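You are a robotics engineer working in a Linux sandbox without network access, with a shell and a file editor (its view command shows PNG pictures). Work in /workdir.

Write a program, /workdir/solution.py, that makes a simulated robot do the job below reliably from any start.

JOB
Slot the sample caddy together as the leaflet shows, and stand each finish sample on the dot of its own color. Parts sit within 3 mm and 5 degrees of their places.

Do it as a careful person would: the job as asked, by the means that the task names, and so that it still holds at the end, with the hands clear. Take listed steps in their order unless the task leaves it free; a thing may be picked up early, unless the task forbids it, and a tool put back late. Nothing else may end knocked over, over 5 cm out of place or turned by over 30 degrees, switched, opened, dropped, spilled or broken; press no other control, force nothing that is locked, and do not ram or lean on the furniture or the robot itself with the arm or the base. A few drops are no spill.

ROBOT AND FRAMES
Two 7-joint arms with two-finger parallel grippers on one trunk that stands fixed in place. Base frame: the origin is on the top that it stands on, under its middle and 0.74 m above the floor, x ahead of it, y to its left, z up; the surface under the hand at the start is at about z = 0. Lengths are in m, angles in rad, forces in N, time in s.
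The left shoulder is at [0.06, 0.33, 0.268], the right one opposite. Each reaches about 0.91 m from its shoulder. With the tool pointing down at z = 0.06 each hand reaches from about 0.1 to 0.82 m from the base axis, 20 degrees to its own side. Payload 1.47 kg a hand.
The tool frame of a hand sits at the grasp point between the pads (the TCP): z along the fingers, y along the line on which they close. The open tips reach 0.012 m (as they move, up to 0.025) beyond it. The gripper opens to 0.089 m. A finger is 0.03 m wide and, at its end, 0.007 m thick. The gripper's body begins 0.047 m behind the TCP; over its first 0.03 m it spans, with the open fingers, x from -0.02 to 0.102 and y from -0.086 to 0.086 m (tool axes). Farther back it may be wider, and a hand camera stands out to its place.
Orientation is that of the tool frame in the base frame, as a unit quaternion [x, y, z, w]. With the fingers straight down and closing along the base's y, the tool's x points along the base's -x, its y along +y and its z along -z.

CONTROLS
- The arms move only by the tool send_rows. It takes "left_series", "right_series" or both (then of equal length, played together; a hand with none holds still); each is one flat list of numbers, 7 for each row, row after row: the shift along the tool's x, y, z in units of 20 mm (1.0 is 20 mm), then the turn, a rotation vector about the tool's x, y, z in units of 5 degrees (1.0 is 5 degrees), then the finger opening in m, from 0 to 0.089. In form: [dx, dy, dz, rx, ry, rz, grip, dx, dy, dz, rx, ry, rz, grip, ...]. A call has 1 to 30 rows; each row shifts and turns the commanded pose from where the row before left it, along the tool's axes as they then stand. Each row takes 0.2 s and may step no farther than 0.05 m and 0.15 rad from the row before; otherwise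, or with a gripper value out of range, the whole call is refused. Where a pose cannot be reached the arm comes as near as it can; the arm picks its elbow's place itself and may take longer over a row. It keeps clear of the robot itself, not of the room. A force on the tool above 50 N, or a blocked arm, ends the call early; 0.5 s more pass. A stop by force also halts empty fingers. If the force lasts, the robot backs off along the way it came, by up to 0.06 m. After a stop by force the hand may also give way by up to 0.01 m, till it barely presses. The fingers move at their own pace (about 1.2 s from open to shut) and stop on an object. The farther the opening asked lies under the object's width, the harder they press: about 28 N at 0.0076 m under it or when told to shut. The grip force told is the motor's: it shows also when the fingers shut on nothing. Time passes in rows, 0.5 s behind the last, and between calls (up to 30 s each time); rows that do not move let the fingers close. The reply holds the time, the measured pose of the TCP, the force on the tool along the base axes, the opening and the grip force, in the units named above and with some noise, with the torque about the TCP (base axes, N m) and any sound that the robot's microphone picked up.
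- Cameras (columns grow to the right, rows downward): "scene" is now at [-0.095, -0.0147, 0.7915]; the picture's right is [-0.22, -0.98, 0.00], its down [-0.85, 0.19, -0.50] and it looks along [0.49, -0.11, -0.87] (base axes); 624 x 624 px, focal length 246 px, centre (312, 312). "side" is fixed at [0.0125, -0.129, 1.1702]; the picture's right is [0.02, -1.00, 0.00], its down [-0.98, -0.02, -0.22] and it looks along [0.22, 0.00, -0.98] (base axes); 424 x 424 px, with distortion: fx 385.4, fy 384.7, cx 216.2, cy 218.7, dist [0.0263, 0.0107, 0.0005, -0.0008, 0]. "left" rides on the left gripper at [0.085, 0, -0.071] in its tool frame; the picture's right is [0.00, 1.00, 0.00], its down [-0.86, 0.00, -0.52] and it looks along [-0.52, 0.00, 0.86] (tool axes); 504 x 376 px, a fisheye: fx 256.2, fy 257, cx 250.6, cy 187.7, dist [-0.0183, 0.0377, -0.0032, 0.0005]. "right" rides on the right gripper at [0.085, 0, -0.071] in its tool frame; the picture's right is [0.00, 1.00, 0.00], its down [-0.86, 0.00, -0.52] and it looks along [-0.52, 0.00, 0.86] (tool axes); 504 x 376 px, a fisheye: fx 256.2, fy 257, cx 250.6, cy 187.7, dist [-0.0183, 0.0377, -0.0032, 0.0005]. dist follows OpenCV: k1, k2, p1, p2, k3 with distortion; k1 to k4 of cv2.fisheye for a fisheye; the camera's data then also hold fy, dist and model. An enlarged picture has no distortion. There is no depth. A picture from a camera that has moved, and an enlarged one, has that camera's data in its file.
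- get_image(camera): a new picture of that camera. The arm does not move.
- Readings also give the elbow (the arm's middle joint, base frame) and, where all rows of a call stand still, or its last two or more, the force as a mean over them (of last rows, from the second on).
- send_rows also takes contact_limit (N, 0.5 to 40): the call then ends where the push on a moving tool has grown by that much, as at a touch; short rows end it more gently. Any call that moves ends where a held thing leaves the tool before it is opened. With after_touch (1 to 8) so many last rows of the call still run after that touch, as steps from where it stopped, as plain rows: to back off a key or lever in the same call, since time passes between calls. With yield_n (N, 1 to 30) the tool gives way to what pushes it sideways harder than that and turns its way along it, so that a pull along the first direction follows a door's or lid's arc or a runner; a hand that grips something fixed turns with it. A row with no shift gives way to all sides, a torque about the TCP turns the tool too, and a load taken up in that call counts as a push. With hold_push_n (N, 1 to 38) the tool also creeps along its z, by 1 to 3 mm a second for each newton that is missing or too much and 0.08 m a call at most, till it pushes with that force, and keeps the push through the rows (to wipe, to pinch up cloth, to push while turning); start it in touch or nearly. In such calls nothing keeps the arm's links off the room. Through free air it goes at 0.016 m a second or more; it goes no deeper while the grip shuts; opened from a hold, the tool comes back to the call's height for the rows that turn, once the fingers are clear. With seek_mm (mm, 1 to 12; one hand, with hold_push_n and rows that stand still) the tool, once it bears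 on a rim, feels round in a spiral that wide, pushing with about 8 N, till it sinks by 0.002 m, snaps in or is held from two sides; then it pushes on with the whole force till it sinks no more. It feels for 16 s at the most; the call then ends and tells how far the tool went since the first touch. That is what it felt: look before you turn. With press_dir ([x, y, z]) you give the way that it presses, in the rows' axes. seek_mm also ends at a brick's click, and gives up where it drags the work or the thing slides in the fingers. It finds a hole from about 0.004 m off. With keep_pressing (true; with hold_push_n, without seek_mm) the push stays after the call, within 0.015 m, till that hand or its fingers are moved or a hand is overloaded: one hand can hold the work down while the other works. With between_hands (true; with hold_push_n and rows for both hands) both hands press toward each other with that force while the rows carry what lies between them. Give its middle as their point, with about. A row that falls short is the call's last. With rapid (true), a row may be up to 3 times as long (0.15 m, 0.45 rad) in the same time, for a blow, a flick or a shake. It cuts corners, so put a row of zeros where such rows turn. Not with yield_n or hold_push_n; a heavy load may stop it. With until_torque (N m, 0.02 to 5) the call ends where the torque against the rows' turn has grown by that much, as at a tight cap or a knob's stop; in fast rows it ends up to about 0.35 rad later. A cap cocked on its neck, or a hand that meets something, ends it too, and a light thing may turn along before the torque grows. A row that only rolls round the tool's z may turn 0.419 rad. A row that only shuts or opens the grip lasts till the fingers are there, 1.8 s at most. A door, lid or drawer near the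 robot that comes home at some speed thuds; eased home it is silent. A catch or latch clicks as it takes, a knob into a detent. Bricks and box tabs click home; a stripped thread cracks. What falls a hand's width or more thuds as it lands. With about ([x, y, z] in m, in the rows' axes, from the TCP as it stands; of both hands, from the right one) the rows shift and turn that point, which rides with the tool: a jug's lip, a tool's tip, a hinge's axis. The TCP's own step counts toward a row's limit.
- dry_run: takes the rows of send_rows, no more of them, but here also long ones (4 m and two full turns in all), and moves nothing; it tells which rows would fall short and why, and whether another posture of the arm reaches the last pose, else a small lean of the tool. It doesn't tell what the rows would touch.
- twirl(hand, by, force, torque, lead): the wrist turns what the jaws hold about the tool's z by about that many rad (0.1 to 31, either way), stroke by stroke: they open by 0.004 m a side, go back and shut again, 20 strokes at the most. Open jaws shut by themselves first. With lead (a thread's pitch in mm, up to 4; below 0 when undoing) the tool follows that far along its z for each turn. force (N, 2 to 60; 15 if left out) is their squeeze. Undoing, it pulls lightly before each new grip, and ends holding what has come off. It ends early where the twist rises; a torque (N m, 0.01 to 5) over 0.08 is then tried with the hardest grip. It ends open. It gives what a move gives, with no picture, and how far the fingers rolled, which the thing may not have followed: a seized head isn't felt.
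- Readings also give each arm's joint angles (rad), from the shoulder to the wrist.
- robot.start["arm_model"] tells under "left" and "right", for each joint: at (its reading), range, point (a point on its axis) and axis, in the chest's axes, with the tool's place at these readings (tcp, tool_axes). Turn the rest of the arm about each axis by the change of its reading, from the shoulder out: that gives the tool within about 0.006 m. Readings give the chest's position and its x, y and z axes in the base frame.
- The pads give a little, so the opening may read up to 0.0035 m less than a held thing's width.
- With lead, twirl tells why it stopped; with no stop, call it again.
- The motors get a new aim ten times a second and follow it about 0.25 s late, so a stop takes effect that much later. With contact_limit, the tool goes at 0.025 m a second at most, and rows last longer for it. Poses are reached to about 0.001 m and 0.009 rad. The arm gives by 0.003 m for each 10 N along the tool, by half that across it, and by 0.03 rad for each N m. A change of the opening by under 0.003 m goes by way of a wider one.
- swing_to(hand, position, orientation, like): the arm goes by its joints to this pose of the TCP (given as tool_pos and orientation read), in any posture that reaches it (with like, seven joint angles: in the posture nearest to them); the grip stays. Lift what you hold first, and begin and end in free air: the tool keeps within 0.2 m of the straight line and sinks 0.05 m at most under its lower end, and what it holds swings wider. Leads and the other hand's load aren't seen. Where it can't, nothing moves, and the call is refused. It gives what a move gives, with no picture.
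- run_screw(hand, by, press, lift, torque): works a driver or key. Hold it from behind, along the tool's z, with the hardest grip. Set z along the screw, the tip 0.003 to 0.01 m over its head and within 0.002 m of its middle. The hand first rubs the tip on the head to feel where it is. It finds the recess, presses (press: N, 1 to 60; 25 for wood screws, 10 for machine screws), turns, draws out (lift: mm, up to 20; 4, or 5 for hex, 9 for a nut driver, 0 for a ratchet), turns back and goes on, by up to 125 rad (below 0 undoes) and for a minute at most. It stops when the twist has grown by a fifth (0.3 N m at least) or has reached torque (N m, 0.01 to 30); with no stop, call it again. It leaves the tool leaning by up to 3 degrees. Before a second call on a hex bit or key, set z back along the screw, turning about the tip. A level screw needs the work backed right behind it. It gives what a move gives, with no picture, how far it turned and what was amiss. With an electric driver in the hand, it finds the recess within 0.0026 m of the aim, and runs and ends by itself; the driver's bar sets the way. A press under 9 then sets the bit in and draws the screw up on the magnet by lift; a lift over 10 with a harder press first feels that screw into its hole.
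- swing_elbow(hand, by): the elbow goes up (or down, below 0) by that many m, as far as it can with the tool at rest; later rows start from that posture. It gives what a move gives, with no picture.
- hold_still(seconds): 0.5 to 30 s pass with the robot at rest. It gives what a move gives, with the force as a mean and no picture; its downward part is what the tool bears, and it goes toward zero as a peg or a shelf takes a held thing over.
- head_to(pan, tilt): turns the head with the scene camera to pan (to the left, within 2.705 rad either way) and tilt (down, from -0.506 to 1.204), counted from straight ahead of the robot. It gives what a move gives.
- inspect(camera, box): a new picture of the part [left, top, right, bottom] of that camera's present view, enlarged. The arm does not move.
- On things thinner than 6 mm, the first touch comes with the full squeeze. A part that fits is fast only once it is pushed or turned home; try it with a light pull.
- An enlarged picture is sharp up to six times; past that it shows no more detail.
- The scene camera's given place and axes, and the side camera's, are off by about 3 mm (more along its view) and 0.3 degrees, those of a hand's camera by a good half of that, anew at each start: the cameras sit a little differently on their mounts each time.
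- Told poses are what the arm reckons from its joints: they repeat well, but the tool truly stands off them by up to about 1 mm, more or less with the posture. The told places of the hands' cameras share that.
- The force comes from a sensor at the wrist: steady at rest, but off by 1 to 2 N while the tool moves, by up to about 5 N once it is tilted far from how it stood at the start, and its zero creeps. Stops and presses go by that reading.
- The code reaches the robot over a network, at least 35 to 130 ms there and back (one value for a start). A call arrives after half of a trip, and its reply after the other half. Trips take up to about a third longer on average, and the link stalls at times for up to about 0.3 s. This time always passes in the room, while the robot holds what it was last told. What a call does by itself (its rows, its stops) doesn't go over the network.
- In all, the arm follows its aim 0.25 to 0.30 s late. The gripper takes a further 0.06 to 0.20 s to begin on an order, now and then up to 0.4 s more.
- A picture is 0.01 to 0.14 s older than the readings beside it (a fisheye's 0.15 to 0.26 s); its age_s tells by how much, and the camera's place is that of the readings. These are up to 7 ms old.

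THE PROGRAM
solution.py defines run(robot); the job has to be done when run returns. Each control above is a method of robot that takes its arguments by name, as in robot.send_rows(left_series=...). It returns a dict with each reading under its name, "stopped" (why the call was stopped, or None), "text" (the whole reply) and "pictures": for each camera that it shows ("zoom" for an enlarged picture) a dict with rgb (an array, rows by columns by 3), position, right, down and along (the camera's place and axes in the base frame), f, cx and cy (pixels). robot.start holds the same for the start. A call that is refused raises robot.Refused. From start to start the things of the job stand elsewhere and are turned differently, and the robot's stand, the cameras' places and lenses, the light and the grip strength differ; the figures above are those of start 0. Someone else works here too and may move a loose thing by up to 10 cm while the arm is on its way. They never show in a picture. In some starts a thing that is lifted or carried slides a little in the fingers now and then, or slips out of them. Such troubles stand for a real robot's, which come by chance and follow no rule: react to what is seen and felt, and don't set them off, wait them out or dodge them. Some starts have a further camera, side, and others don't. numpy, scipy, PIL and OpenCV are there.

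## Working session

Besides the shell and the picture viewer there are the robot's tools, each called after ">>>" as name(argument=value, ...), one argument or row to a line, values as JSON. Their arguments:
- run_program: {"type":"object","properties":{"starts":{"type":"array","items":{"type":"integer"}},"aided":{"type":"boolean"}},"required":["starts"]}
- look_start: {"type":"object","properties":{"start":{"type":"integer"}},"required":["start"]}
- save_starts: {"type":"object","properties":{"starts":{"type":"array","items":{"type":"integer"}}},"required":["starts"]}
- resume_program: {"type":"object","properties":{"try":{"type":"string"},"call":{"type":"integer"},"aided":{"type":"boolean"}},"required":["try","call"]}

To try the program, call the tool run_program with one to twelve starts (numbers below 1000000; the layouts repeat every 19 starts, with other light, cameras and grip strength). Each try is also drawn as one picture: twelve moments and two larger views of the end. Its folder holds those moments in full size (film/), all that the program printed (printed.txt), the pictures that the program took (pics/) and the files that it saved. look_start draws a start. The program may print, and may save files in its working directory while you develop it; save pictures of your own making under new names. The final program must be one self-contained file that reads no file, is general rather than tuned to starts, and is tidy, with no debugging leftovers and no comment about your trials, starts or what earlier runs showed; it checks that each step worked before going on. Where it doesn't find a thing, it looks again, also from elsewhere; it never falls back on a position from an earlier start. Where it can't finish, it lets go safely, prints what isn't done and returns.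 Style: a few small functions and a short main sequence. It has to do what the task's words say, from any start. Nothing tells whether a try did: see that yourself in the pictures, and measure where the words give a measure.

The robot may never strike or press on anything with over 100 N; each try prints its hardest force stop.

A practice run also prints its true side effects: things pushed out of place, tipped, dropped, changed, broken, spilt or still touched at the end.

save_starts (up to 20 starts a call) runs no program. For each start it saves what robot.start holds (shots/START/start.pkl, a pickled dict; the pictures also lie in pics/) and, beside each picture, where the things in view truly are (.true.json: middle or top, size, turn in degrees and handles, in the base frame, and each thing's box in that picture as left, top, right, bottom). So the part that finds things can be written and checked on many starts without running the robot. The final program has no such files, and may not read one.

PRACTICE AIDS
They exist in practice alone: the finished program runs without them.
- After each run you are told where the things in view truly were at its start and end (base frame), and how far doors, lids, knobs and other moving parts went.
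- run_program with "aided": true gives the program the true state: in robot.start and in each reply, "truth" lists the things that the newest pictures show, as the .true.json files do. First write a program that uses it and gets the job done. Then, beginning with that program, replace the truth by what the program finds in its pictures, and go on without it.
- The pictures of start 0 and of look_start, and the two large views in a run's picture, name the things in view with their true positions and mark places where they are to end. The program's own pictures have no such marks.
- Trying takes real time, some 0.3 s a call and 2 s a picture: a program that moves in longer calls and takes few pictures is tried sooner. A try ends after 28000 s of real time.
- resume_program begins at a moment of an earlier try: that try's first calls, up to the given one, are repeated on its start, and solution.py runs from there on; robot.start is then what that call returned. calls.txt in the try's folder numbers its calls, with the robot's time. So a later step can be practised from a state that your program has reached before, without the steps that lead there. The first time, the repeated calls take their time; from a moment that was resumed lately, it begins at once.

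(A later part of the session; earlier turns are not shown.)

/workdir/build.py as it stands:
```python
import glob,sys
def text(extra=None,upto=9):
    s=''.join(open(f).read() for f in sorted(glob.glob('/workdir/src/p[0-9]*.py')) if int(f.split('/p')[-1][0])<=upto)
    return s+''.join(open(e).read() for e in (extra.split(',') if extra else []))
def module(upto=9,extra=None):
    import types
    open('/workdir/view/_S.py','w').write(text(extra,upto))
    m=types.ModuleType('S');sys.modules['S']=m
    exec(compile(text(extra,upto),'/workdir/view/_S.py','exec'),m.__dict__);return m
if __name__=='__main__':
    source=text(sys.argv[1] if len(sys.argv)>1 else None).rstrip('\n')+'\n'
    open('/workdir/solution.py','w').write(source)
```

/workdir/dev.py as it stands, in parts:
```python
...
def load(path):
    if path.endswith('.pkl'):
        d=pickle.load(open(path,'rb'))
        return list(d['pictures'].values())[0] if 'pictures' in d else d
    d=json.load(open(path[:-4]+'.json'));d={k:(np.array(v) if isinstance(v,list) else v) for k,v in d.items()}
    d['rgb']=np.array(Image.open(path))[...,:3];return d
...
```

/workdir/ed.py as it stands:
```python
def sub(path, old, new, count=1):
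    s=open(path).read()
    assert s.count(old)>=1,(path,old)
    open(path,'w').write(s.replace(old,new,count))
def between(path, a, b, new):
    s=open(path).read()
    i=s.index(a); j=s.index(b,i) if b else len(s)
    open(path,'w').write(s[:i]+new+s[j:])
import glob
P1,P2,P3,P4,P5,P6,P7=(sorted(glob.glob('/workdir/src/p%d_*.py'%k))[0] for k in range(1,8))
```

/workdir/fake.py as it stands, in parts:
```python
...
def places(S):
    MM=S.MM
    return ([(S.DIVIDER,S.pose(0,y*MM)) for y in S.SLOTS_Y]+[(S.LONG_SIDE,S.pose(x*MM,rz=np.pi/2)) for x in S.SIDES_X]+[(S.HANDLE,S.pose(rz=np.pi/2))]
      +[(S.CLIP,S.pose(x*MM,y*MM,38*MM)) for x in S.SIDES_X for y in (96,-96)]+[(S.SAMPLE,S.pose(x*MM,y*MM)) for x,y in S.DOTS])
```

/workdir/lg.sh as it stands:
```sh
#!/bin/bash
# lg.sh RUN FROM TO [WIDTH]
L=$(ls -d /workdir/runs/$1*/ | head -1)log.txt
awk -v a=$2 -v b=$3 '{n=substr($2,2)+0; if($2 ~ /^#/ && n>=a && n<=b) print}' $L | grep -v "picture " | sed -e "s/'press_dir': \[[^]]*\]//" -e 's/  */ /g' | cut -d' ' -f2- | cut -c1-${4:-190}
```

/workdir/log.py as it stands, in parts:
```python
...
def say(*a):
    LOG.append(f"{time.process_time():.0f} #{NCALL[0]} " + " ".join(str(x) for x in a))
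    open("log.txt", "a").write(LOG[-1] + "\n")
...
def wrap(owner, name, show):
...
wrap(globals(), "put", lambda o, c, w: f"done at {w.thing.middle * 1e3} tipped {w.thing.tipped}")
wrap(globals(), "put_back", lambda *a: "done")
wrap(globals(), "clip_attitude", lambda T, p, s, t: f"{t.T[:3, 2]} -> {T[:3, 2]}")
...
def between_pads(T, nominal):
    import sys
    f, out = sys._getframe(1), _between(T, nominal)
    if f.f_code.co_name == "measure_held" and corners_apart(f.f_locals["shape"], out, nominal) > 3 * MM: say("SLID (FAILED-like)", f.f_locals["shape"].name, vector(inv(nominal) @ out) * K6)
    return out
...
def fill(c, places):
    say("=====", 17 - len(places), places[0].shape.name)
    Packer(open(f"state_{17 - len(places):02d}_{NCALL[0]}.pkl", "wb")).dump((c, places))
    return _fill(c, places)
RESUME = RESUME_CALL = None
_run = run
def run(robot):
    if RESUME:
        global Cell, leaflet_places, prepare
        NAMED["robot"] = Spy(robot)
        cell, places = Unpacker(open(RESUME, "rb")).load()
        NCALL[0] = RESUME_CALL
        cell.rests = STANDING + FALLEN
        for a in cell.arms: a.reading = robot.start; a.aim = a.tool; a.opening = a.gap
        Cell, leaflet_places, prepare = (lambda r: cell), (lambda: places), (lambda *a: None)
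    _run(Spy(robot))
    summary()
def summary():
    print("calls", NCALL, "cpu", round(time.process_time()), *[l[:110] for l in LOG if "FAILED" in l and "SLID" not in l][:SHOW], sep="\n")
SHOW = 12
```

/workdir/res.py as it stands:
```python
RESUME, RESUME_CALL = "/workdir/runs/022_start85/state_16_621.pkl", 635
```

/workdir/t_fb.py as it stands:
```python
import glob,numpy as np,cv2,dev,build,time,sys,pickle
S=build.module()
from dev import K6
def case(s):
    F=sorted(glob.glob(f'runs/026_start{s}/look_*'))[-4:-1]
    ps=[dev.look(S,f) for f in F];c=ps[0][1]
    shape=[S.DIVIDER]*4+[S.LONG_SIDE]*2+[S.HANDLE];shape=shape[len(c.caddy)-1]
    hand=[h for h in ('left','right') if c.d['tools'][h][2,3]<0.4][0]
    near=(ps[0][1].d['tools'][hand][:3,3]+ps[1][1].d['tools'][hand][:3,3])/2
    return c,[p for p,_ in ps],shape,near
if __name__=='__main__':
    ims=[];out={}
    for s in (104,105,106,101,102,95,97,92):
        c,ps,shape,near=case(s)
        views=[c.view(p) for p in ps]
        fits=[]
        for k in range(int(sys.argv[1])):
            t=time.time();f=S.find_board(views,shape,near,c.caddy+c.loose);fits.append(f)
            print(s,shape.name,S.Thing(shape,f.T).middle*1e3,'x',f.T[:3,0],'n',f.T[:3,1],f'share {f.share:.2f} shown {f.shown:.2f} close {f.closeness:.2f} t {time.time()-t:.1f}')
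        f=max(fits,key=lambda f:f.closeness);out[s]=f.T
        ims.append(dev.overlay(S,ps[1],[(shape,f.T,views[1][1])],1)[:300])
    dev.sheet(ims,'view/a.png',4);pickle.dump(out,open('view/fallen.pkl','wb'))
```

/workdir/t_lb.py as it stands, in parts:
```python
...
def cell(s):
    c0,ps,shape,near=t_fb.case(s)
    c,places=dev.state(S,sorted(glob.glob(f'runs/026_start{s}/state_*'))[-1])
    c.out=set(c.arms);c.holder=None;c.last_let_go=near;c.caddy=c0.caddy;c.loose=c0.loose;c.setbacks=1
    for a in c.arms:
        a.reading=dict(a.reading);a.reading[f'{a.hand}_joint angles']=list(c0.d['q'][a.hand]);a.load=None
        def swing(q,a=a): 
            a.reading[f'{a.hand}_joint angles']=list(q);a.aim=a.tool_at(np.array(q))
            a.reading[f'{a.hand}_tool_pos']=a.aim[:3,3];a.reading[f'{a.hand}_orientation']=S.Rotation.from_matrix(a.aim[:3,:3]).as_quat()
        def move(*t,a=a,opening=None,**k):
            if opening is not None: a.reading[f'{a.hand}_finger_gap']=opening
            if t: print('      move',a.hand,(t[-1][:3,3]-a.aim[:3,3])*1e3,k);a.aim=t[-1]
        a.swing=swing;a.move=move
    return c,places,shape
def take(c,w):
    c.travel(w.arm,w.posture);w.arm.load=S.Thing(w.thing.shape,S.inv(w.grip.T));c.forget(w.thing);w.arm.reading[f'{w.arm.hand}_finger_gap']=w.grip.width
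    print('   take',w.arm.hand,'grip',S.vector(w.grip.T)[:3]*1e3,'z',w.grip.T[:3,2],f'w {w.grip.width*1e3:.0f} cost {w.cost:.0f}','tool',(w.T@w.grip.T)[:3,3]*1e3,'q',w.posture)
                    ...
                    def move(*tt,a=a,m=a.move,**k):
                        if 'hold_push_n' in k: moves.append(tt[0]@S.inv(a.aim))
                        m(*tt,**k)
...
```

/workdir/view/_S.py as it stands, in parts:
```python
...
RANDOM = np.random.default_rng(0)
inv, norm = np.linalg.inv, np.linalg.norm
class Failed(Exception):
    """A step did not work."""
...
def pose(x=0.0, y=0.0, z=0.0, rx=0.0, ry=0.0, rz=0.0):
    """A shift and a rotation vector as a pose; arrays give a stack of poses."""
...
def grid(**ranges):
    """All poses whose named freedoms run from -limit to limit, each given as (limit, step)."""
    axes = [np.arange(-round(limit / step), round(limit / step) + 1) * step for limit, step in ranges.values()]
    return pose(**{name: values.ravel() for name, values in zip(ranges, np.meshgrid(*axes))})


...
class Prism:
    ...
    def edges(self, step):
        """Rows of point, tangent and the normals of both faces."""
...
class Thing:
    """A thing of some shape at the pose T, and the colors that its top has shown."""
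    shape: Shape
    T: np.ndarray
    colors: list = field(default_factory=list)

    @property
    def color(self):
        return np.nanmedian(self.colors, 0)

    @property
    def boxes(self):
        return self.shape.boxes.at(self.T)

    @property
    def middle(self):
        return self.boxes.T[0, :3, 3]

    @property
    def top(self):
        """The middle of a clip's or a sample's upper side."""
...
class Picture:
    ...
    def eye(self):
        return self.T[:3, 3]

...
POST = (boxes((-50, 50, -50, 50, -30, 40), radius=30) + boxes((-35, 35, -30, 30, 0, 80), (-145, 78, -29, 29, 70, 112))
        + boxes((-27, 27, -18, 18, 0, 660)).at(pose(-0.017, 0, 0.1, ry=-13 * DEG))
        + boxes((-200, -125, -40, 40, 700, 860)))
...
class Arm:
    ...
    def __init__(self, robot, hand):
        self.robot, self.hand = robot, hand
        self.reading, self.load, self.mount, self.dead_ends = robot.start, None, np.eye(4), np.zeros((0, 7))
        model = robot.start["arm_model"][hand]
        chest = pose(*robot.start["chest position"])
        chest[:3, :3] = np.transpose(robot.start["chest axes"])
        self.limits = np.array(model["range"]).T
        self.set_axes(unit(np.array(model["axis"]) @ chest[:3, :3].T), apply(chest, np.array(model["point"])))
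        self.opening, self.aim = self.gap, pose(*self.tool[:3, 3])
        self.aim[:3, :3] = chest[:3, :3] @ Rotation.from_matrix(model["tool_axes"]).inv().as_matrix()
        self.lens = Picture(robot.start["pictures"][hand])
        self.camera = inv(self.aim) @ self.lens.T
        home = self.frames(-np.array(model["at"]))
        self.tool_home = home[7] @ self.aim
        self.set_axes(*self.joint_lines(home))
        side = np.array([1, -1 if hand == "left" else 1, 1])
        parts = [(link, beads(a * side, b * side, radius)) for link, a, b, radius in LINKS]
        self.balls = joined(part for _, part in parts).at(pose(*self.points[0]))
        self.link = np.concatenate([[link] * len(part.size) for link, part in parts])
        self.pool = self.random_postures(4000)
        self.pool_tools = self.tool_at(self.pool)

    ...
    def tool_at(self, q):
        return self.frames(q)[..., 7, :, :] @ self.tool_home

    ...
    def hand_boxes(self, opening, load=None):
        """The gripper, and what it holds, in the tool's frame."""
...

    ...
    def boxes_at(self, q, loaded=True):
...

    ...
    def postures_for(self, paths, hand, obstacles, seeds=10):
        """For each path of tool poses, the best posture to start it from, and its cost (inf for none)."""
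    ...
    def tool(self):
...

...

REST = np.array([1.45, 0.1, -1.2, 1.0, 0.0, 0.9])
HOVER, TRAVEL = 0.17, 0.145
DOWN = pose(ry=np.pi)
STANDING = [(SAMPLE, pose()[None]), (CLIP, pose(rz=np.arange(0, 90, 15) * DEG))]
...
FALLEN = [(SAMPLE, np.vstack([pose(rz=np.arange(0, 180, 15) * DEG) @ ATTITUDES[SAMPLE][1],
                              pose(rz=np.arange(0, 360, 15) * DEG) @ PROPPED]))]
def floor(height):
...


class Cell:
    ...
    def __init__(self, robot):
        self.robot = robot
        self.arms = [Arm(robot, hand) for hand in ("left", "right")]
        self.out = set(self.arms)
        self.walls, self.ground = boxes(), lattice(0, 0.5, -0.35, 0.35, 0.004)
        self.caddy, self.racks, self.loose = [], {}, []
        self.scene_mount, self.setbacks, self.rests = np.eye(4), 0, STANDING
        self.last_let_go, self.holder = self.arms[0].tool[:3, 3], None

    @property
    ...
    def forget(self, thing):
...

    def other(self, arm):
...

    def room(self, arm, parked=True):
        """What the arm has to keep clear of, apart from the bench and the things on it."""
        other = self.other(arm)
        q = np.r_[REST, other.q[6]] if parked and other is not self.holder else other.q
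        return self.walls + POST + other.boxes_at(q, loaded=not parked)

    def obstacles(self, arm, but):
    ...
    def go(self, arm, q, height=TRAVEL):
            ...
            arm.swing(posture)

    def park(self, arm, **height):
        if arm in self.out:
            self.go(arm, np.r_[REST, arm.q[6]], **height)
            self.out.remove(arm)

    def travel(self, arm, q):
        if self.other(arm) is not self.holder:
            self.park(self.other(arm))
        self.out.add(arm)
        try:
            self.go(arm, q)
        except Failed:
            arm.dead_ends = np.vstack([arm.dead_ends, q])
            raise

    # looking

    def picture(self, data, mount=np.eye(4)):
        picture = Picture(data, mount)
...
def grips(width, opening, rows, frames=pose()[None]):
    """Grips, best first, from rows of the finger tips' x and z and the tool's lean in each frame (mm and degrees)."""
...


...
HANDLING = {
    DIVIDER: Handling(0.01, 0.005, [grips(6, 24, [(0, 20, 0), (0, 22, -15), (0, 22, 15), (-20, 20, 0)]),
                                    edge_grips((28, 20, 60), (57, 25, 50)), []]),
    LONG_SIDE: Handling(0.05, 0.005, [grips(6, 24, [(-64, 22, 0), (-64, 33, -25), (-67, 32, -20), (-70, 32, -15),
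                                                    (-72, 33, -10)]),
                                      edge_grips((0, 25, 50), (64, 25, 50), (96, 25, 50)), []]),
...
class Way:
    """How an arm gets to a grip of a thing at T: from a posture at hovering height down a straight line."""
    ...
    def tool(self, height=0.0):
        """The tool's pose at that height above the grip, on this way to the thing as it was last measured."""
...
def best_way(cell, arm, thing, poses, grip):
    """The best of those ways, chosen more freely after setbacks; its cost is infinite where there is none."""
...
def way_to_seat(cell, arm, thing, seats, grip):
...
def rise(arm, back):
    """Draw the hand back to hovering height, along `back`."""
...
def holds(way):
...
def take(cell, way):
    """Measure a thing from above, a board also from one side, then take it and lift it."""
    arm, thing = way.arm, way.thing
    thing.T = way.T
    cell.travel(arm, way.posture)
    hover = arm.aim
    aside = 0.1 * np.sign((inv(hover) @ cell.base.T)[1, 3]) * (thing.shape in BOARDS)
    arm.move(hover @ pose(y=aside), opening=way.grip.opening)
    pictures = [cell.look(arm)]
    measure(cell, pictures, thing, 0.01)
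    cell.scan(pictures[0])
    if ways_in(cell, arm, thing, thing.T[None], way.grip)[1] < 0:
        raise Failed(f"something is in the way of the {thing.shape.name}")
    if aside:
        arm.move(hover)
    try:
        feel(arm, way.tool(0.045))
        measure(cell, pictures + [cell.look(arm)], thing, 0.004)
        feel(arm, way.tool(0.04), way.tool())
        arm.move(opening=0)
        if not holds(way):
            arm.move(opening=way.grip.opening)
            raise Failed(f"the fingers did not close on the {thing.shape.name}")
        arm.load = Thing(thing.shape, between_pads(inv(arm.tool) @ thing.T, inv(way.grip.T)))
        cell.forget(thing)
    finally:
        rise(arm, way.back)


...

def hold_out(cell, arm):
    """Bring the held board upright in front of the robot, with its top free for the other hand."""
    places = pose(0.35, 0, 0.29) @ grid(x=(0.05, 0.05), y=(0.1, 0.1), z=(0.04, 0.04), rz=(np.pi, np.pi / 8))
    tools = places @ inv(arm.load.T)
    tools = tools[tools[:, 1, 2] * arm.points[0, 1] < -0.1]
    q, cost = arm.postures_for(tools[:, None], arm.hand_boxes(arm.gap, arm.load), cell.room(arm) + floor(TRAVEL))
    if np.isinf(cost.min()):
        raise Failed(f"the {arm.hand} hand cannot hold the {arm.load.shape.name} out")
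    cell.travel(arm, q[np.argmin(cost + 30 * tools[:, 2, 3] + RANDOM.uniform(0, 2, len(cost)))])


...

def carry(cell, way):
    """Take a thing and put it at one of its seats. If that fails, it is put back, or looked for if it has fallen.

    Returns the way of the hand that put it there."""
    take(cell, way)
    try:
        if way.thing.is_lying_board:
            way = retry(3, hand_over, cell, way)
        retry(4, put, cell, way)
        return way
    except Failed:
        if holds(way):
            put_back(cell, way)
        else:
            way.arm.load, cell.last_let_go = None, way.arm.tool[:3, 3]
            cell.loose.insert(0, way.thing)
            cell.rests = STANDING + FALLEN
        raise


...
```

```bash
cd /workdir; python3 - <<'EOF'
from ed import *
sub('log.py','''        cell.rests = STANDING + FALLEN
        for a in cell.arms''','''        cell.rests, cell.out, cell.holder = STANDING + FALLEN, set(cell.arms), None
        if RESUME_PATCH: RESUME_PATCH(cell)
        for a in cell.arms''')
sub('log.py','RESUME = RESUME_CALL = None','RESUME = RESUME_CALL = RESUME_PATCH = None')
sub('log.py','wrap(globals(), "put_back"','''wrap(globals(), "hand_over", lambda *a: "done")
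wrap(globals(), "drag", lambda *a: "done (FAILED-like)")
wrap(Cell, "find_lost_board", lambda t, *a: f"(FAILED-like) {t.middle * 1e3} x {t.T[:3, 0]} n {t.T[:3, 1]}")
wrap(globals(), "put_back"''')
sub('log.py','''    say("=====", 17 - len(places), places[0].shape.name)
''','''    say("=====", 17 - len(places), places[0].shape.name)
    if 17 - len(places) >= STOP_AT: summary(); raise SystemExit("enough")
''')
sub('log.py','SHOW = 12','SHOW, STOP_AT = 12, 99')
open('res.py','w').write('''RESUME, RESUME_CALL, STOP_AT = "/workdir/runs/027_start118/state_01_70.pkl", 83, 2
def RESUME_PATCH(c):
    c.forget(min(c.loose, key=lambda t: norm(t.middle[:2] - [0.380, 0.377])))
    c.last_let_go = np.array([0.38, 0.377, 0.22])
''')
EOF
python3 build.py log.py,res.py; sed -n 80,86p runs/027_start118/calls.txt | cut -c1-150
```

```text
80 132.3 s send_rows
81 134.4 s send_rows
82 138.5 s swing_to
83 139.9 s send_rows
84 140.9 s hold_still
85 141.0 s get_image
86 146.2 s swing_to
```

>>> resume_program(
  try="027_start118",
  call=83,
)

```text
start 118: the program crashed; ended at 228 s after 55 calls; force stops 0; side effects: none; picture: runs/028_start118/film.png
truly, at the start (base frame, m): short divider middle [0.372, 0.298, 0.036], turned -6.0 degrees; short divider middle [0.376, 0.337, 0.036], turned -6.0 degrees; short divider middle [0.38, 0.377, 0.036], turned -6.0 degrees; short divider middle [0.384, 0.417, 0.036], turned -6.0 degrees; long side middle [0.333, -0.075, 0.031], turned -6.0 degrees; long side middle [0.328, -0.12, 0.031], turned -6.0 degrees; handle panel middle [0.323, -0.165, 0.069], turned -6.0 degrees; corner clip middle [0.082, -0.078, 0.011], turned -39.0 degrees; corner clip middle [0.023, -0.196, 0.011], turned 89.0 degrees; corner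 clip middle [0.138, -0.205, 0.011], turned -159.0 degrees; corner clip middle [0.221, -0.021, 0.011], turned -65.0 degrees; white finish sample middle [0.254, -0.298, 0.04], turned 30.0 degrees; yellow finish sample middle [0.199, 0.592, 0.04], turned -60.0 degrees; red finish sample middle [0.499, -0.019, 0.04], turned -180.0 degrees; grey finish sample middle [0.634, 0.489, 0.04], turned 46.0 degrees; brown finish sample middle [0.53, -0.169, 0.04], turned 129.0 degrees
truly, at the end (base frame, m): short divider middle [0.372, 0.298, 0.036], turned -6.0 degrees; short divider middle [0.376, 0.337, 0.036], turned -6.0 degrees; short divider middle [0.349, 0.081, 0.04], turned 174.0 degrees; short divider middle [0.343, 0.018, 0.04], turned -6.0 degrees; long side middle [0.333, -0.075, 0.031], turned -6.0 degrees; long side middle [0.328, -0.12, 0.031], turned -6.0 degrees; handle panel middle [0.323, -0.165, 0.069], turned -6.0 degrees; corner clip middle [0.082, -0.078, 0.011], turned -39.0 degrees; corner clip middle [0.023, -0.196, 0.011], turned 89.0 degrees; corner clip middle [0.138, -0.205, 0.011], turned -159.0 degrees; corner clip middle [0.221, -0.021, 0.011], turned -65.0 degrees; white finish sample middle [0.254, -0.298, 0.04], turned 30.0 degrees; yellow finish sample middle [0.199, 0.592, 0.04], turned -60.0 degrees; red finish sample middle [0.499, -0.019, 0.04], turned -180.0 degrees; grey finish sample middle [0.634, 0.489, 0.04], turned 46.0 degrees; brown finish sample middle [0.53, -0.169, 0.04], turned 129.0 degrees
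calls
[138]
cpu
14
6 #97 find_lost_board (FAILED-like) [420.63 408.43  27.72] x [-0.79  0.61  0.  ] n [-0.01 -0.01  1.  ]
enough
```

View /workdir/runs/028_start118/film.png

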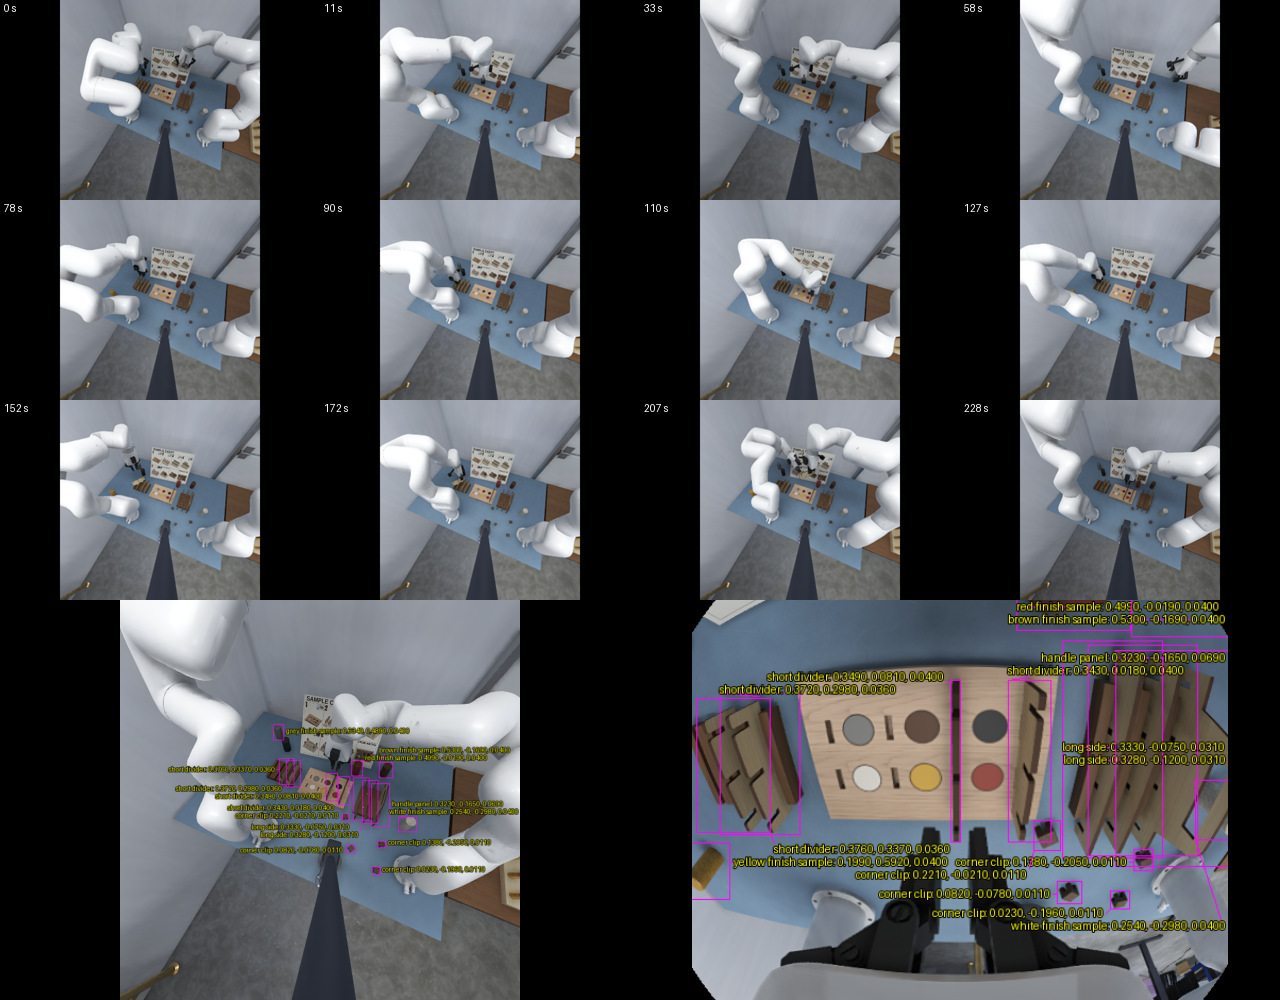

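```bash
cd /workdir; ./lg.sh 028_start118 97 140 175
```

```text
#97 locate short divider [408.4 392.6 27.49 35.89 104.89 106.16] share 0.92 shown 1.00 close 0.85 moved [-0.67 -0.36 1.23 6.03 0.09 1.12]
#97 locate short divider [408.4 392.61 27.49 35.89 104.88 106.16] share 0.92 shown 1.00 close 0.85 moved [-0.98 -0.37 1.28 6.15 0.27 1.28]
#97 locate short divider [408.39 392.6 27.56 35.93 104.98 106.09] share 0.93 shown 1.00 close 0.85 moved [-0.1 -1.68 0.77 2.7 -0.44 0.42]
#97 find_lost_board (FAILED-like) [420.63 408.43 27.72] x [-0.79 0.61 0. ] n [-0.01 -0.01 1. ]
#97 plan short divider at [420.63 408.43 27.72] tipped 1 axis [0.61 0.79 0.01] arm left grip [ 28. -19.6 20. 90. 0. 0. ] q [-0.2 -0.24 0.04 2.4 0. 0.97 2.33] cost 4 
#98 swing_to left 162.3 [443.1 391.5 193.1] F [-0.6, -0.7, 0.1] gap 0.0241 0.1 
#99 send_rows left 163.7 [381.1 311.9 192.1] F [-0.7, -0.5, 0.2] gap 0.07 0.1 
#101 refine track short divider [408.41 392.63 26.61 -85.28 29.08 -29.79] share 0.87 shown 0.78 close 0.82 moved [-0.01 0.88 0.01 0.57 0.01 -0.14]
#101 locate short divider [408.41 392.63 26.6 -85.28 29.08 -29.8 ] share 0.87 shown 0.78 close 0.82 moved [-0.01 0.89 0.01 0.57 0.01 -0.14]
#102 send_rows left 167.3 [442.9 391.1 193.4] F [-0.8, -0.5, 0.3] gap 0.07 0.0 
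#103 send_rows left 171.9 [442. 390.8 92.1] F [-0.6, -0.5, 0.1] gap 0.07 0.0 {'contact_limit': 6} 
#105 refine track short divider [408.36 392.59 27.54 -86.24 29.74 -29.31] share 0.83 shown 1.00 close 0.75 moved [-0.02 -0.94 -0.04 -1.14 0.03 0.37]
#105 locate short divider [408.36 392.59 27.54 -86.24 29.74 -29.31] share 0.83 shown 1.00 close 0.75 moved [-0.02 -0.94 -0.04 -1.14 0.03 0.37]
#106 send_rows left 175.7 [443. 390.8 47.8] F [-0.7, -0.4, 0.5] gap 0.07 0.0 {'contact_limit': 6} 
#107 send_rows left 177.4 [442.7 390.7 47.7] F [-0.6, -0.2, 0.3] gap 0.0598 26.8 
#108 send_rows left 179.0 [441.8 390.6 193.4] F [-1.1, -0.4, 0.3] gap 0.0598 26.9 
#109 swing_to left 182.5 [509.2 403.3 328. ] F [-0.4, -0.9, 0.0] gap 0.0598 27.2 
#110 swing_to left 185.1 [394.6 133.7 270.2] F [-0.8, -1.0, -0.8] gap 0.0595 25.1 
#110 plan short divider at [400.2 99.41 270.22] tipped 0 axis [0. 0. 1.] arm right grip [-20. 0. 45. 0. 0. 0.] q [ 0.72 0.31 0.2 1.17 -0.06 1.67 1.68] cost 29 
#111 swing_to right 189.4 [414.4 85.6 394.9] F [-0.3, 0.4, -0.1] gap 0.0889 0.1 
#112 send_rows right 190.9 [343.6 14.4 395.6] F [-0.5, 0.2, 0.2] gap 0.0241 0.0 
#114 refine track short divider [398.68 98.5 250.17 0.87 2.01 134.32] share 0.40 shown 0.93 close 0.42 moved [ 0.41 1.68 -0.05 1.62 0.01 -0.66]
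#114 locate short divider [396.73 96.5 250.37 0.73 0.96 131.37] share 0.98 shown 0.93 close 0.88 moved [ 0.38 4.48 0.14 0.82 -0.2 -3.62]
#114 search finish sample [481.52 175.6 0. -0. -0. 5.03] share 0.60 shown 0.99
#114 search corner clip [487.53 210.89 -0. -0. -0. -1.07] share 0.50 shown 0.99
#114 search finish sample [493.59 198.91 22.99 35.87 -62.44 52.1 ] share 0.63 shown 0.99
#115 send_rows right 196.6 [414.6 85.7 395.3] F [-0.6, 0.6, 0.2] gap 0.0241 0.0 
#116 send_rows right 199.4 [410.9 81.8 340.2] F [-0.2, 0.4, 0.0] gap 0.0241 0.1 {'contact_limit': 6} 
#118 refine track short divider [396.77 96.5 250.56 0.75 0.67 131.32] share 0.99 shown 0.92 close 0.90 moved [-0.02 -0.03 0.19 -0.2 -0.11 -0.04]
#119 send_rows right 203.0 [410.6 81.9 295.1] F [-0.3, 0.2, -0.1] gap 0.0241 0.2 {'contact_limit': 6} 
#120 send_rows right 204.6 [408.6 81. 292. ] F [-1.1, 0.2, 0.0] gap 0.0059 27.7 stopped in row 1 (left hand): the held thing left the tool; the commanded pose is now the measu
#121 send_rows left 206.4 [396.9 135.3 271.7] F [-0.6, -0.8, -0.4] gap 0.07 0.1 
#122 send_rows left 207.3 [439. 178.3 271.4] F [-0.8, -1.1, -0.4] gap 0.07 0.1 
#122 hand_over done
#123 swing_to left 209.0 [528.8 308.6 271.7] F [-0.5, -0.8, 0.5] gap 0.07 0.1 
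#124 swing_to left 210.9 [605.8 139.8 780.7] F [-0.5, -0.9, 0.6] gap 0.07 0.1 
#125 swing_to right 212.5 [369.1 80.1 224.7] F [-0.6, 0.1, 0.1] gap 0.0059 27.3 
#128 refine track caddy [351.56 112.94 19.85 0.29 0.17 -5.93] share 0.95 shown 0.94 close 0.82 moved [-0.91 -1.01 -0.15 0.28 0.19 0.11]
#128 refine look_twice caddy [351.56 112.94 19.85 0.29 0.17 -5.93] share 0.89 shown 0.94 close 0.79 moved [-0. -0. 0. -0. -0. 0.]
#128 refine track short divider [348.34 81.92 181.53 -1.09 0.01 173.92] share 0.87 shown 0.67 close 0.63 moved [ 0.55 -0.03 -1.72 -0.08 1.08 0.03]
#128 locate short divider [350.33 81.77 178.46 -5.02 0.33 173.77] share 0.95 shown 0.68 close 0.83 moved [-1.47 -0.09 -4.77 -0.01 3.68 -0.06]
#128 SLID (FAILED-like) short divider [-1.47 0. -4.77 0. 3.68 0. ]
#128 refine measure_held short divider [350.34 81.74 178.46 -5.04 0.3 173.82] share 0.93 shown 0.72 close 0.80 moved [-0. -0.06 -0. -0.03 0.01 -0.01]
#128 line_up tool off home [ -10. -2.08 -159.5 -0.25 3.48 0.17] lag [-0.01 -0.18 0.5 -0.01 -0.11 0.04]
#129 send_rows right 221.1 [369.1 78.4 80.8] F [-0.4, 0.3, 0.1] gap 0.0059 27.3 {'contact_limit': 6} 
#132 refine track caddy [352.06 112.78 20.6 0.15 0.01 -5.98] share 0.95 shown 0.78 close 0.82 moved [ 0.52 -0.1 0.6 0.15 0.02 -0.05]
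#132 refine look_twice caddy [352.06 112.78 20.6 0.15 0.01 -5.98] share 0.85 shown 0.87 close 0.77 moved [-0. -0. 0. 0. 0. 0.]
#132 refine track short divider [347.97 80.49 35.83 -0.1 -0.34 173.85] share 0.89 shown 0.71 close 0.79 moved [-0.26 -0.11 -0.01 -0.08 0.11 -0.03]
#132 refine measure_held short divider [347.73 80.48 35.83 0.05 -0.28 173.86] share 0.96 shown 0.83 close 0.84 moved [-0.02 -0.07 -0.01 -0.03 0.01 -0.01]
#132 line_up tool off home [ -1.13 0.25 -14.89 0.05 -0.03 0.12] lag [ 0.11 0.3 0.17 -0.07 0.14 0.17]
#133 send_rows right 224.1 [369.7 79.4 65.8] F [-0.7, 0.3, 0.6] gap 0.0059 27.4 {'contact_limit': 8} stopped in row 2 (right hand): touch 
#133 lower off [0.43 0.75 0.23]
#134 send_rows right 225.1 [369.4 79.1 65.5] F [-0.4, 0.2, 0.0] gap 0.0129 0.0 
#135 send_rows right 226.7 [368.8 78.7 195.8] F [-0.3, 0.0, -0.3] gap 0.0129 0.1 
#135 put done at [348.73 80.96 40. ] tipped 0
#138 refine track caddy [351.65 112.84 19.77 0.26 0.14 -5.97] share 0.83 shown 0.95 close 0.81 moved [-0.42 0.01 -0.23 0.25 0.15 0.01]
#138 locate caddy [351.65 112.84 19.78 0.26 0.14 -5.97] share 0.83 shown 0.95 close 0.81 moved [-0.41 0.01 -0.22 0.25 0.15 0. ]
#138 refine look_twice caddy [351.65 112.84 19.77 0.26 0.14 -5.97] share 0.89 shown 0.95 close 0.79 moved [-0. -0. 0. -0. -0. 0.]
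#138 refine track short divider [348.32 80.97 20.63 0.16 0.21 173.72] share 0.99 shown 0.93 close 0.90 moved [ 0. 0.04 1. 0.39 0.05 -0.31]
#138 is_seated True
#138 ===== 2 short divider
```

```bash
cd /workdir; python3 - <<'EOF'
from ed import *
sub(P6,'''        arm.load = Thing(thing.shape, between_pads(inv(arm.tool) @ thing.T, inv(way.grip.T)))
        cell.forget(thing)
    finally:
        rise(arm, way.back)
''','''    except Failed:
        arm.move(hover)
        raise
    arm.load = Thing(thing.shape, between_pads(inv(arm.tool) @ thing.T, inv(way.grip.T)))
    cell.forget(thing)
    rise(arm, way.back)
''')
between(P6,'def hold_out(','def carry(','''def holding_postures(cell, arm):
    """A few postures that hold the arm's board upright in front of the robot, from the arm's own side."""
    places = pose(0.35, 0, 0.29) @ grid(x=(0.05, 0.05), y=(0.1, 0.1), z=(0.04, 0.04), rz=(np.pi, np.pi / 8))
    tools = places @ inv(arm.load.T)
    tools = tools[tools[:, 1, 2] * arm.points[0, 1] < -0.03]
    q, cost = arm.postures_for(tools[:, None], arm.hand_boxes(arm.gap, arm.load), cell.room(arm) + floor(TRAVEL))
    cost += 30 * tools[:, 2, 3] + RANDOM.uniform(0, 3, len(cost))
    return [q[i] for i in np.argsort(cost)[:12] if np.isfinite(cost[i])]


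def plan_hand_over(cell, held):
    """The best posture to hold a board out in, and the other hand's way to it."""
    giver, taker, shape = held.arm, cell.other(held.arm), held.thing.shape
    onward = [(grip, way_to_seat(cell, taker, held.thing, held.seats, grip).cost) for grip in HANDLING[shape].grips[0]]
    options = []
    for giver.rest in holding_postures(cell, giver):
        board = Thing(shape, giver.tool_at(giver.rest) @ giver.load.T)
        for grip, cost in onward:
            way = best_way(cell, taker, board, board.T @ shape.turns, grip)
            options.append((giver.rest, replace(way, cost=way.cost + cost, seats=held.seats)))
    giver.rest = None
    posture, way = min(options, key=lambda option: option[1].cost, default=(None, Way(np.inf)))
    if np.isinf(way.cost):
        raise Failed(f"the {shape.name} cannot be handed over")
    return posture, way


def hand_over(cell, held):
    """Let the other hand take a board by its faces that this one has picked up by its edges."""
    giver = held.arm
    if not holds(held):
        raise Failed(f"the {held.thing.shape.name} has left the fingers")
    posture, way = plan_hand_over(cell, held)
    cell.travel(giver, posture)
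    try:
        giver.rest = posture
        cell.loose.append(way.thing)
        take(cell, way)
    finally:
        giver.rest = None
        cell.forget(way.thing)
    giver.load = None
    giver.move(opening=held.grip.opening)
    giver.move(giver.aim @ pose(z=-0.06))
    return way


''')
sub(P5,'''        self.last_let_go, self.holder = self.arms[0].tool[:3, 3], None
''','''        self.last_let_go = self.arms[0].tool[:3, 3]
''')
sub(P5,'''        q = np.r_[REST, other.q[6]] if parked and other is not self.holder else other.q
        return self.walls + POST + other.boxes_at(q, loaded=not parked)
''','''        return self.walls + POST + other.boxes_at(other.waiting if parked else other.q, loaded=not parked)
''')
sub(P5,'''        if self.other(arm) is not self.holder:
''','''        if self.other(arm).holds_out is None:
''')
sub(P5,'self.go(arm, np.r_[REST, arm.q[6]], **height)','self.go(arm, arm.waiting, **height)')
sub(P5,'REST = np.array([1.45, 0.1, -1.2, 1.0, 0.0, 0.9])\n','')
sub(P3,'WRAPS = ','REST = np.array([1.45, 0.1, -1.2, 1.0, 0.0, 0.9])\nWRAPS = ')
sub(P3,'''        self.reading, self.load, self.mount, self.dead_ends = robot.start, None, np.eye(4), np.zeros((0, 7))
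''','''        self.reading, self.mount, self.dead_ends = robot.start, np.eye(4), np.zeros((0, 7))
        self.load = self.holds_out = None
''')
sub(P3,'''    @property
    def gap(self):''','''    @property
    def waiting(self):
        """Its posture while the other arm works: out of the way, unless it holds a board out."""
        return np.r_[REST, self.q[6]] if self.holds_out is None else self.holds_out

    @property
    def gap(self):''')
s=open(P6).read().replace('giver.rest','giver.holds_out');open(P6,'w').write(s)
sub('t_lb.py','a.load=None','a.load=a.holds_out=None')
sub('log.py','cell.rests, cell.out, cell.holder = STANDING + FALLEN, set(cell.arms), None','cell.rests, cell.out = STANDING + FALLEN, set(cell.arms)')
sub('log.py','a.reading = robot.start;','a.reading = robot.start; a.holds_out = None;')
open('res.py','w').write('''RESUME, RESUME_CALL, STOP_AT = "/workdir/runs/027_start115/state_02_128.pkl", 155, 3
def RESUME_PATCH(c):
    c.forget(min(c.loose, key=lambda t: norm(t.middle[:2] - [0.380, 0.076])))
    c.last_let_go = np.array([0.355, -0.155, 0.22])
''')
EOF
OMP_NUM_THREADS=1 python3 t_lb.py 104 105 106 101 102 95 2>&1 | cut -c1-220; python3 build.py log.py,res.py
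```

```text
104 short divider [453.25 270.1   22.48] tipped 1 caddy 1
   take left grip [ 28.  -19.6  20. ] z [ 0.  1. -0.] w 60 cost 7 tool [425.73 274.92  42.16] q [ 0.13 -0.29  0.02  2.45  0.    0.99 -0.03]
   take right grip [-20.   0.  45.] z [ 0.  0. -1.] w 6 cost 34 tool [420.  -0. 295.] q [ 0.56  0.07  0.19  1.48 -0.01  1.59  0.75]
      move left [ 0. 60.  0.] {}
   giver q [ 0.29 -0.13 -0.05  2.65  1.76  1.43 -0.96] tool [372.   79.6 270. ] [-0. -1. -0.]
   put 4.296334711913586
   2s
105 short divider [368.69   3.33  23.74] tipped 1 caddy 1
   take left grip [ 28.  -19.6  20. ] z [ 0.  1. -0.] w 60 cost 5 tool [340.66   4.77  43.24] q [ 1.08 -0.1  -0.22  2.25 -0.03  0.98  0.83]
   take right grip [-20.   0.  45.] z [ 0.  0. -1.] w 6 cost 34 tool [370. 100. 295.] q [ 1.15  0.23 -0.25  1.28  0.06  1.64  0.91]
      move left [ 0. 60.  0.] {}
   giver q [-0.08 -0.33 -0.08  2.84  1.43  1.64 -0.94] tool [322.  179.6 270. ] [-0. -1. -0.]
   put 2.7072108879838894
   2s
106 long side [315.47 -31.52  27.6 ] tipped 1 caddy 6
   take left grip [ 64.   -20.93  25.  ] z [ 0.  1. -0.] w 50 cost 5 tool [251.95 -23.35  48.39] q [ 1.11 -0.19 -0.03  2.35 -0.    0.98  0.95]
   take right grip [-64.   0.  47.] z [ 0.  0. -1.] w 6 cost 7 tool [345.25  54.75 297.  ] q [ 0.73  0.03  0.21  1.52 -0.01  1.59  1.72]
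      move left [42.43 42.43  0.  ] {}
   giver q [ 0.07  0.1  -0.16  2.35  0.84  2.09 -1.08] tool [311.97 202.48 275.  ] [-0.71 -0.71 -0.  ]
   put 3.192861660979631
   3s
101 handle panel [414.92 -53.37  28.1 ] tipped 1 caddy 7
   take left grip [ 96.   -20.93  25.  ] z [ 0.  1. -0.] w 50 cost 6 tool [319.92 -67.21  49.04] q [0.98 0.05 0.01 2.08 0.   1.   1.14]
   take right grip [-25.   0. 120.] z [ 0.  0. -1.] w 6 cost 7 tool [ 417.68 -117.68  370.  ] q [ 0.46 -0.1   0.07  1.44  0.01  1.8   1.32]
      move left [42.43 42.43  0.  ] {}
   giver q [ 0.37  0.36 -0.06  2.    1.23  1.91 -0.86] tool [389.35  25.11 275.  ] [-0.71 -0.71 -0.  ]
   put 3.614469501980318
   2s
102 long side [350.89 -38.43  15.23] tipped 1 caddy 6
   take right grip [96.   -8.08 20.34] z [0.   0.87 0.5 ] w 46 cost 29 tool [446.32 -48.97  24.42] q [ 0.69  0.06 -0.07  2.07  0.01  1.01 -2.41]
   take left grip [-74.57   0.    55.66] z [ 0.42  0.   -0.91] w 6 cost 8 tool [271.47 168.89 385.66] q [ 0.73 -0.88 -0.15  2.1   0.12  1.54  2.6 ]
      move right [-48.01 -19.88 -30.  ] {}
   giver q [ 1.69 -0.16 -0.35  2.86 -2.36  1.85  1.17] tool [281.27 -11.67 320.34] [0.8  0.33 0.5 ]
   put 5.79522572224907
   3s
95 short divider [366.63  15.61  25.66] tipped 1 caddy 3
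   take right grip [ 28.  -19.6  20. ] z [ 0.  1. -0.] w 60 cost 7 tool [338.6   15.72  45.22] q [ 0.86 -0.1   0.01  2.27  0.07  0.91  0.9 ]
   take left grip [-20.   0.  45.] z [ 0.  0. -1.] w 6 cost 33 tool [392.35  18.48 295.  ] q [ 0.73 -0.05  0.03  1.62  0.    1.57  2.72]
      move right [-55.43 -22.96  -0.  ] {}
   giver q [ 0.74 -0.41  0.24  2.86 -2.42  0.96  1.22] tool [337.17 -56.33 270.  ] [0.92 0.38 0.  ]
   put 3.7484211676715917
   5s
```

>>> resume_program(
  try="027_start115",
  call=155,
)

```text
start 115: the program crashed; ended at 761 s after 233 calls; force stops 0; side effects: none; picture: runs/029_start115/film.png
truly, at the start (base frame, m): short divider middle [0.372, -0.002, 0.036], turned -6.0 degrees; short divider middle [0.376, 0.037, 0.036], turned -6.0 degrees; short divider middle [0.38, 0.077, 0.036], turned -6.0 degrees; short divider middle [0.384, 0.117, 0.036], turned -6.0 degrees; long side middle [0.333, -0.375, 0.031], turned -6.0 degrees; long side middle [0.328, -0.42, 0.031], turned -6.0 degrees; handle panel middle [0.323, -0.465, 0.069], turned -6.0 degrees; corner clip middle [0.15, -0.205, 0.011], turned -72.0 degrees; corner clip middle [0.051, -0.222, 0.011], turned -9.0 degrees; corner clip middle [0.155, -0.431, 0.011], turned 42.0 degrees; white finish sample middle [0.463, -0.536, 0.04], turned 110.0 degrees; yellow finish sample middle [0.12, 0.003, 0.04], turned -12.0 degrees; red finish sample middle [0.501, -0.288, 0.04], turned -163.0 degrees; grey finish sample middle [0.247, -0.004, 0.04], turned 89.0 degrees; brown finish sample middle [0.494, -0.145, 0.04], turned 92.0 degrees; black finish sample middle [0.541, 0.203, 0.04], turned -179.0 degrees
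truly, at the end (base frame, m): short divider middle [0.343, -0.282, 0.04], turned -6.0 degrees; short divider middle [0.35, -0.219, 0.04], turned -6.0 degrees; short divider middle [0.356, -0.155, 0.04], turned 174.0 degrees; short divider middle [0.384, 0.12, 0.036], turned -6.0 degrees; long side middle [0.333, -0.375, 0.031], turned -6.0 degrees; long side middle [0.328, -0.42, 0.031], turned -6.0 degrees; handle panel middle [0.323, -0.465, 0.069], turned -6.0 degrees; corner clip middle [0.15, -0.205, 0.011], turned -72.0 degrees; corner clip middle [0.12, -0.506, 0.011], turned -1.0 degrees; corner clip middle [0.051, -0.222, 0.011], turned -9.0 degrees; corner clip middle [0.155, -0.431, 0.011], turned 42.0 degrees; white finish sample middle [0.463, -0.536, 0.04], turned 110.0 degrees; yellow finish sample middle [0.12, 0.003, 0.04], turned -12.0 degrees; red finish sample middle [0.501, -0.288, 0.04], turned -163.0 degrees; grey finish sample middle [0.247, -0.004, 0.04], turned 89.0 degrees; brown finish sample middle [0.494, -0.145, 0.04], turned 92.0 degrees
calls
[388]
cpu
86
7 #168 find_lost_board (FAILED-like) [ 370.07 -187.72   23.4 ] x [ 0.99 -0.1   0.  ] n [-0.   -0.01  1.  ]
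9 #174 drag done (FAILED-like)
14 #187 find_lost_board (FAILED-like) [ 370.32 -187.99   23.67] x [ 0.99 -0.1   0.  ] n [-0.   -0.02  1.  ]
16 #193 drag done (FAILED-like)
23 #206 find_lost_board (FAILED-like) [ 370.   -187.52   23.73] x [ 0.99 -0.1   0.  ] n [-0.   -0.01  1.  ]
24 #212 drag done (FAILED-like)
31 #225 find_lost_board (FAILED-like) [ 367.01 -178.48   23.14] x [ 1.   -0.08  0.  ] n [-0.   -0.01  1.  ]
32 #231 drag done (FAILED-like)
39 #244 find_lost_board (FAILED-like) [ 366.76 -178.24   23.33] x [ 1.   -0.08  0.  ] n [-0. -0.  1.]
40 #250 drag done (FAILED-like)
48 #263 find_lost_board (FAILED-like) [ 366.95 -178.17   23.46] x [ 1.   -0.08  0.  ] n [-0.    0.01  1.  ]
50 #269 drag done (FAILED-like)
enough
```

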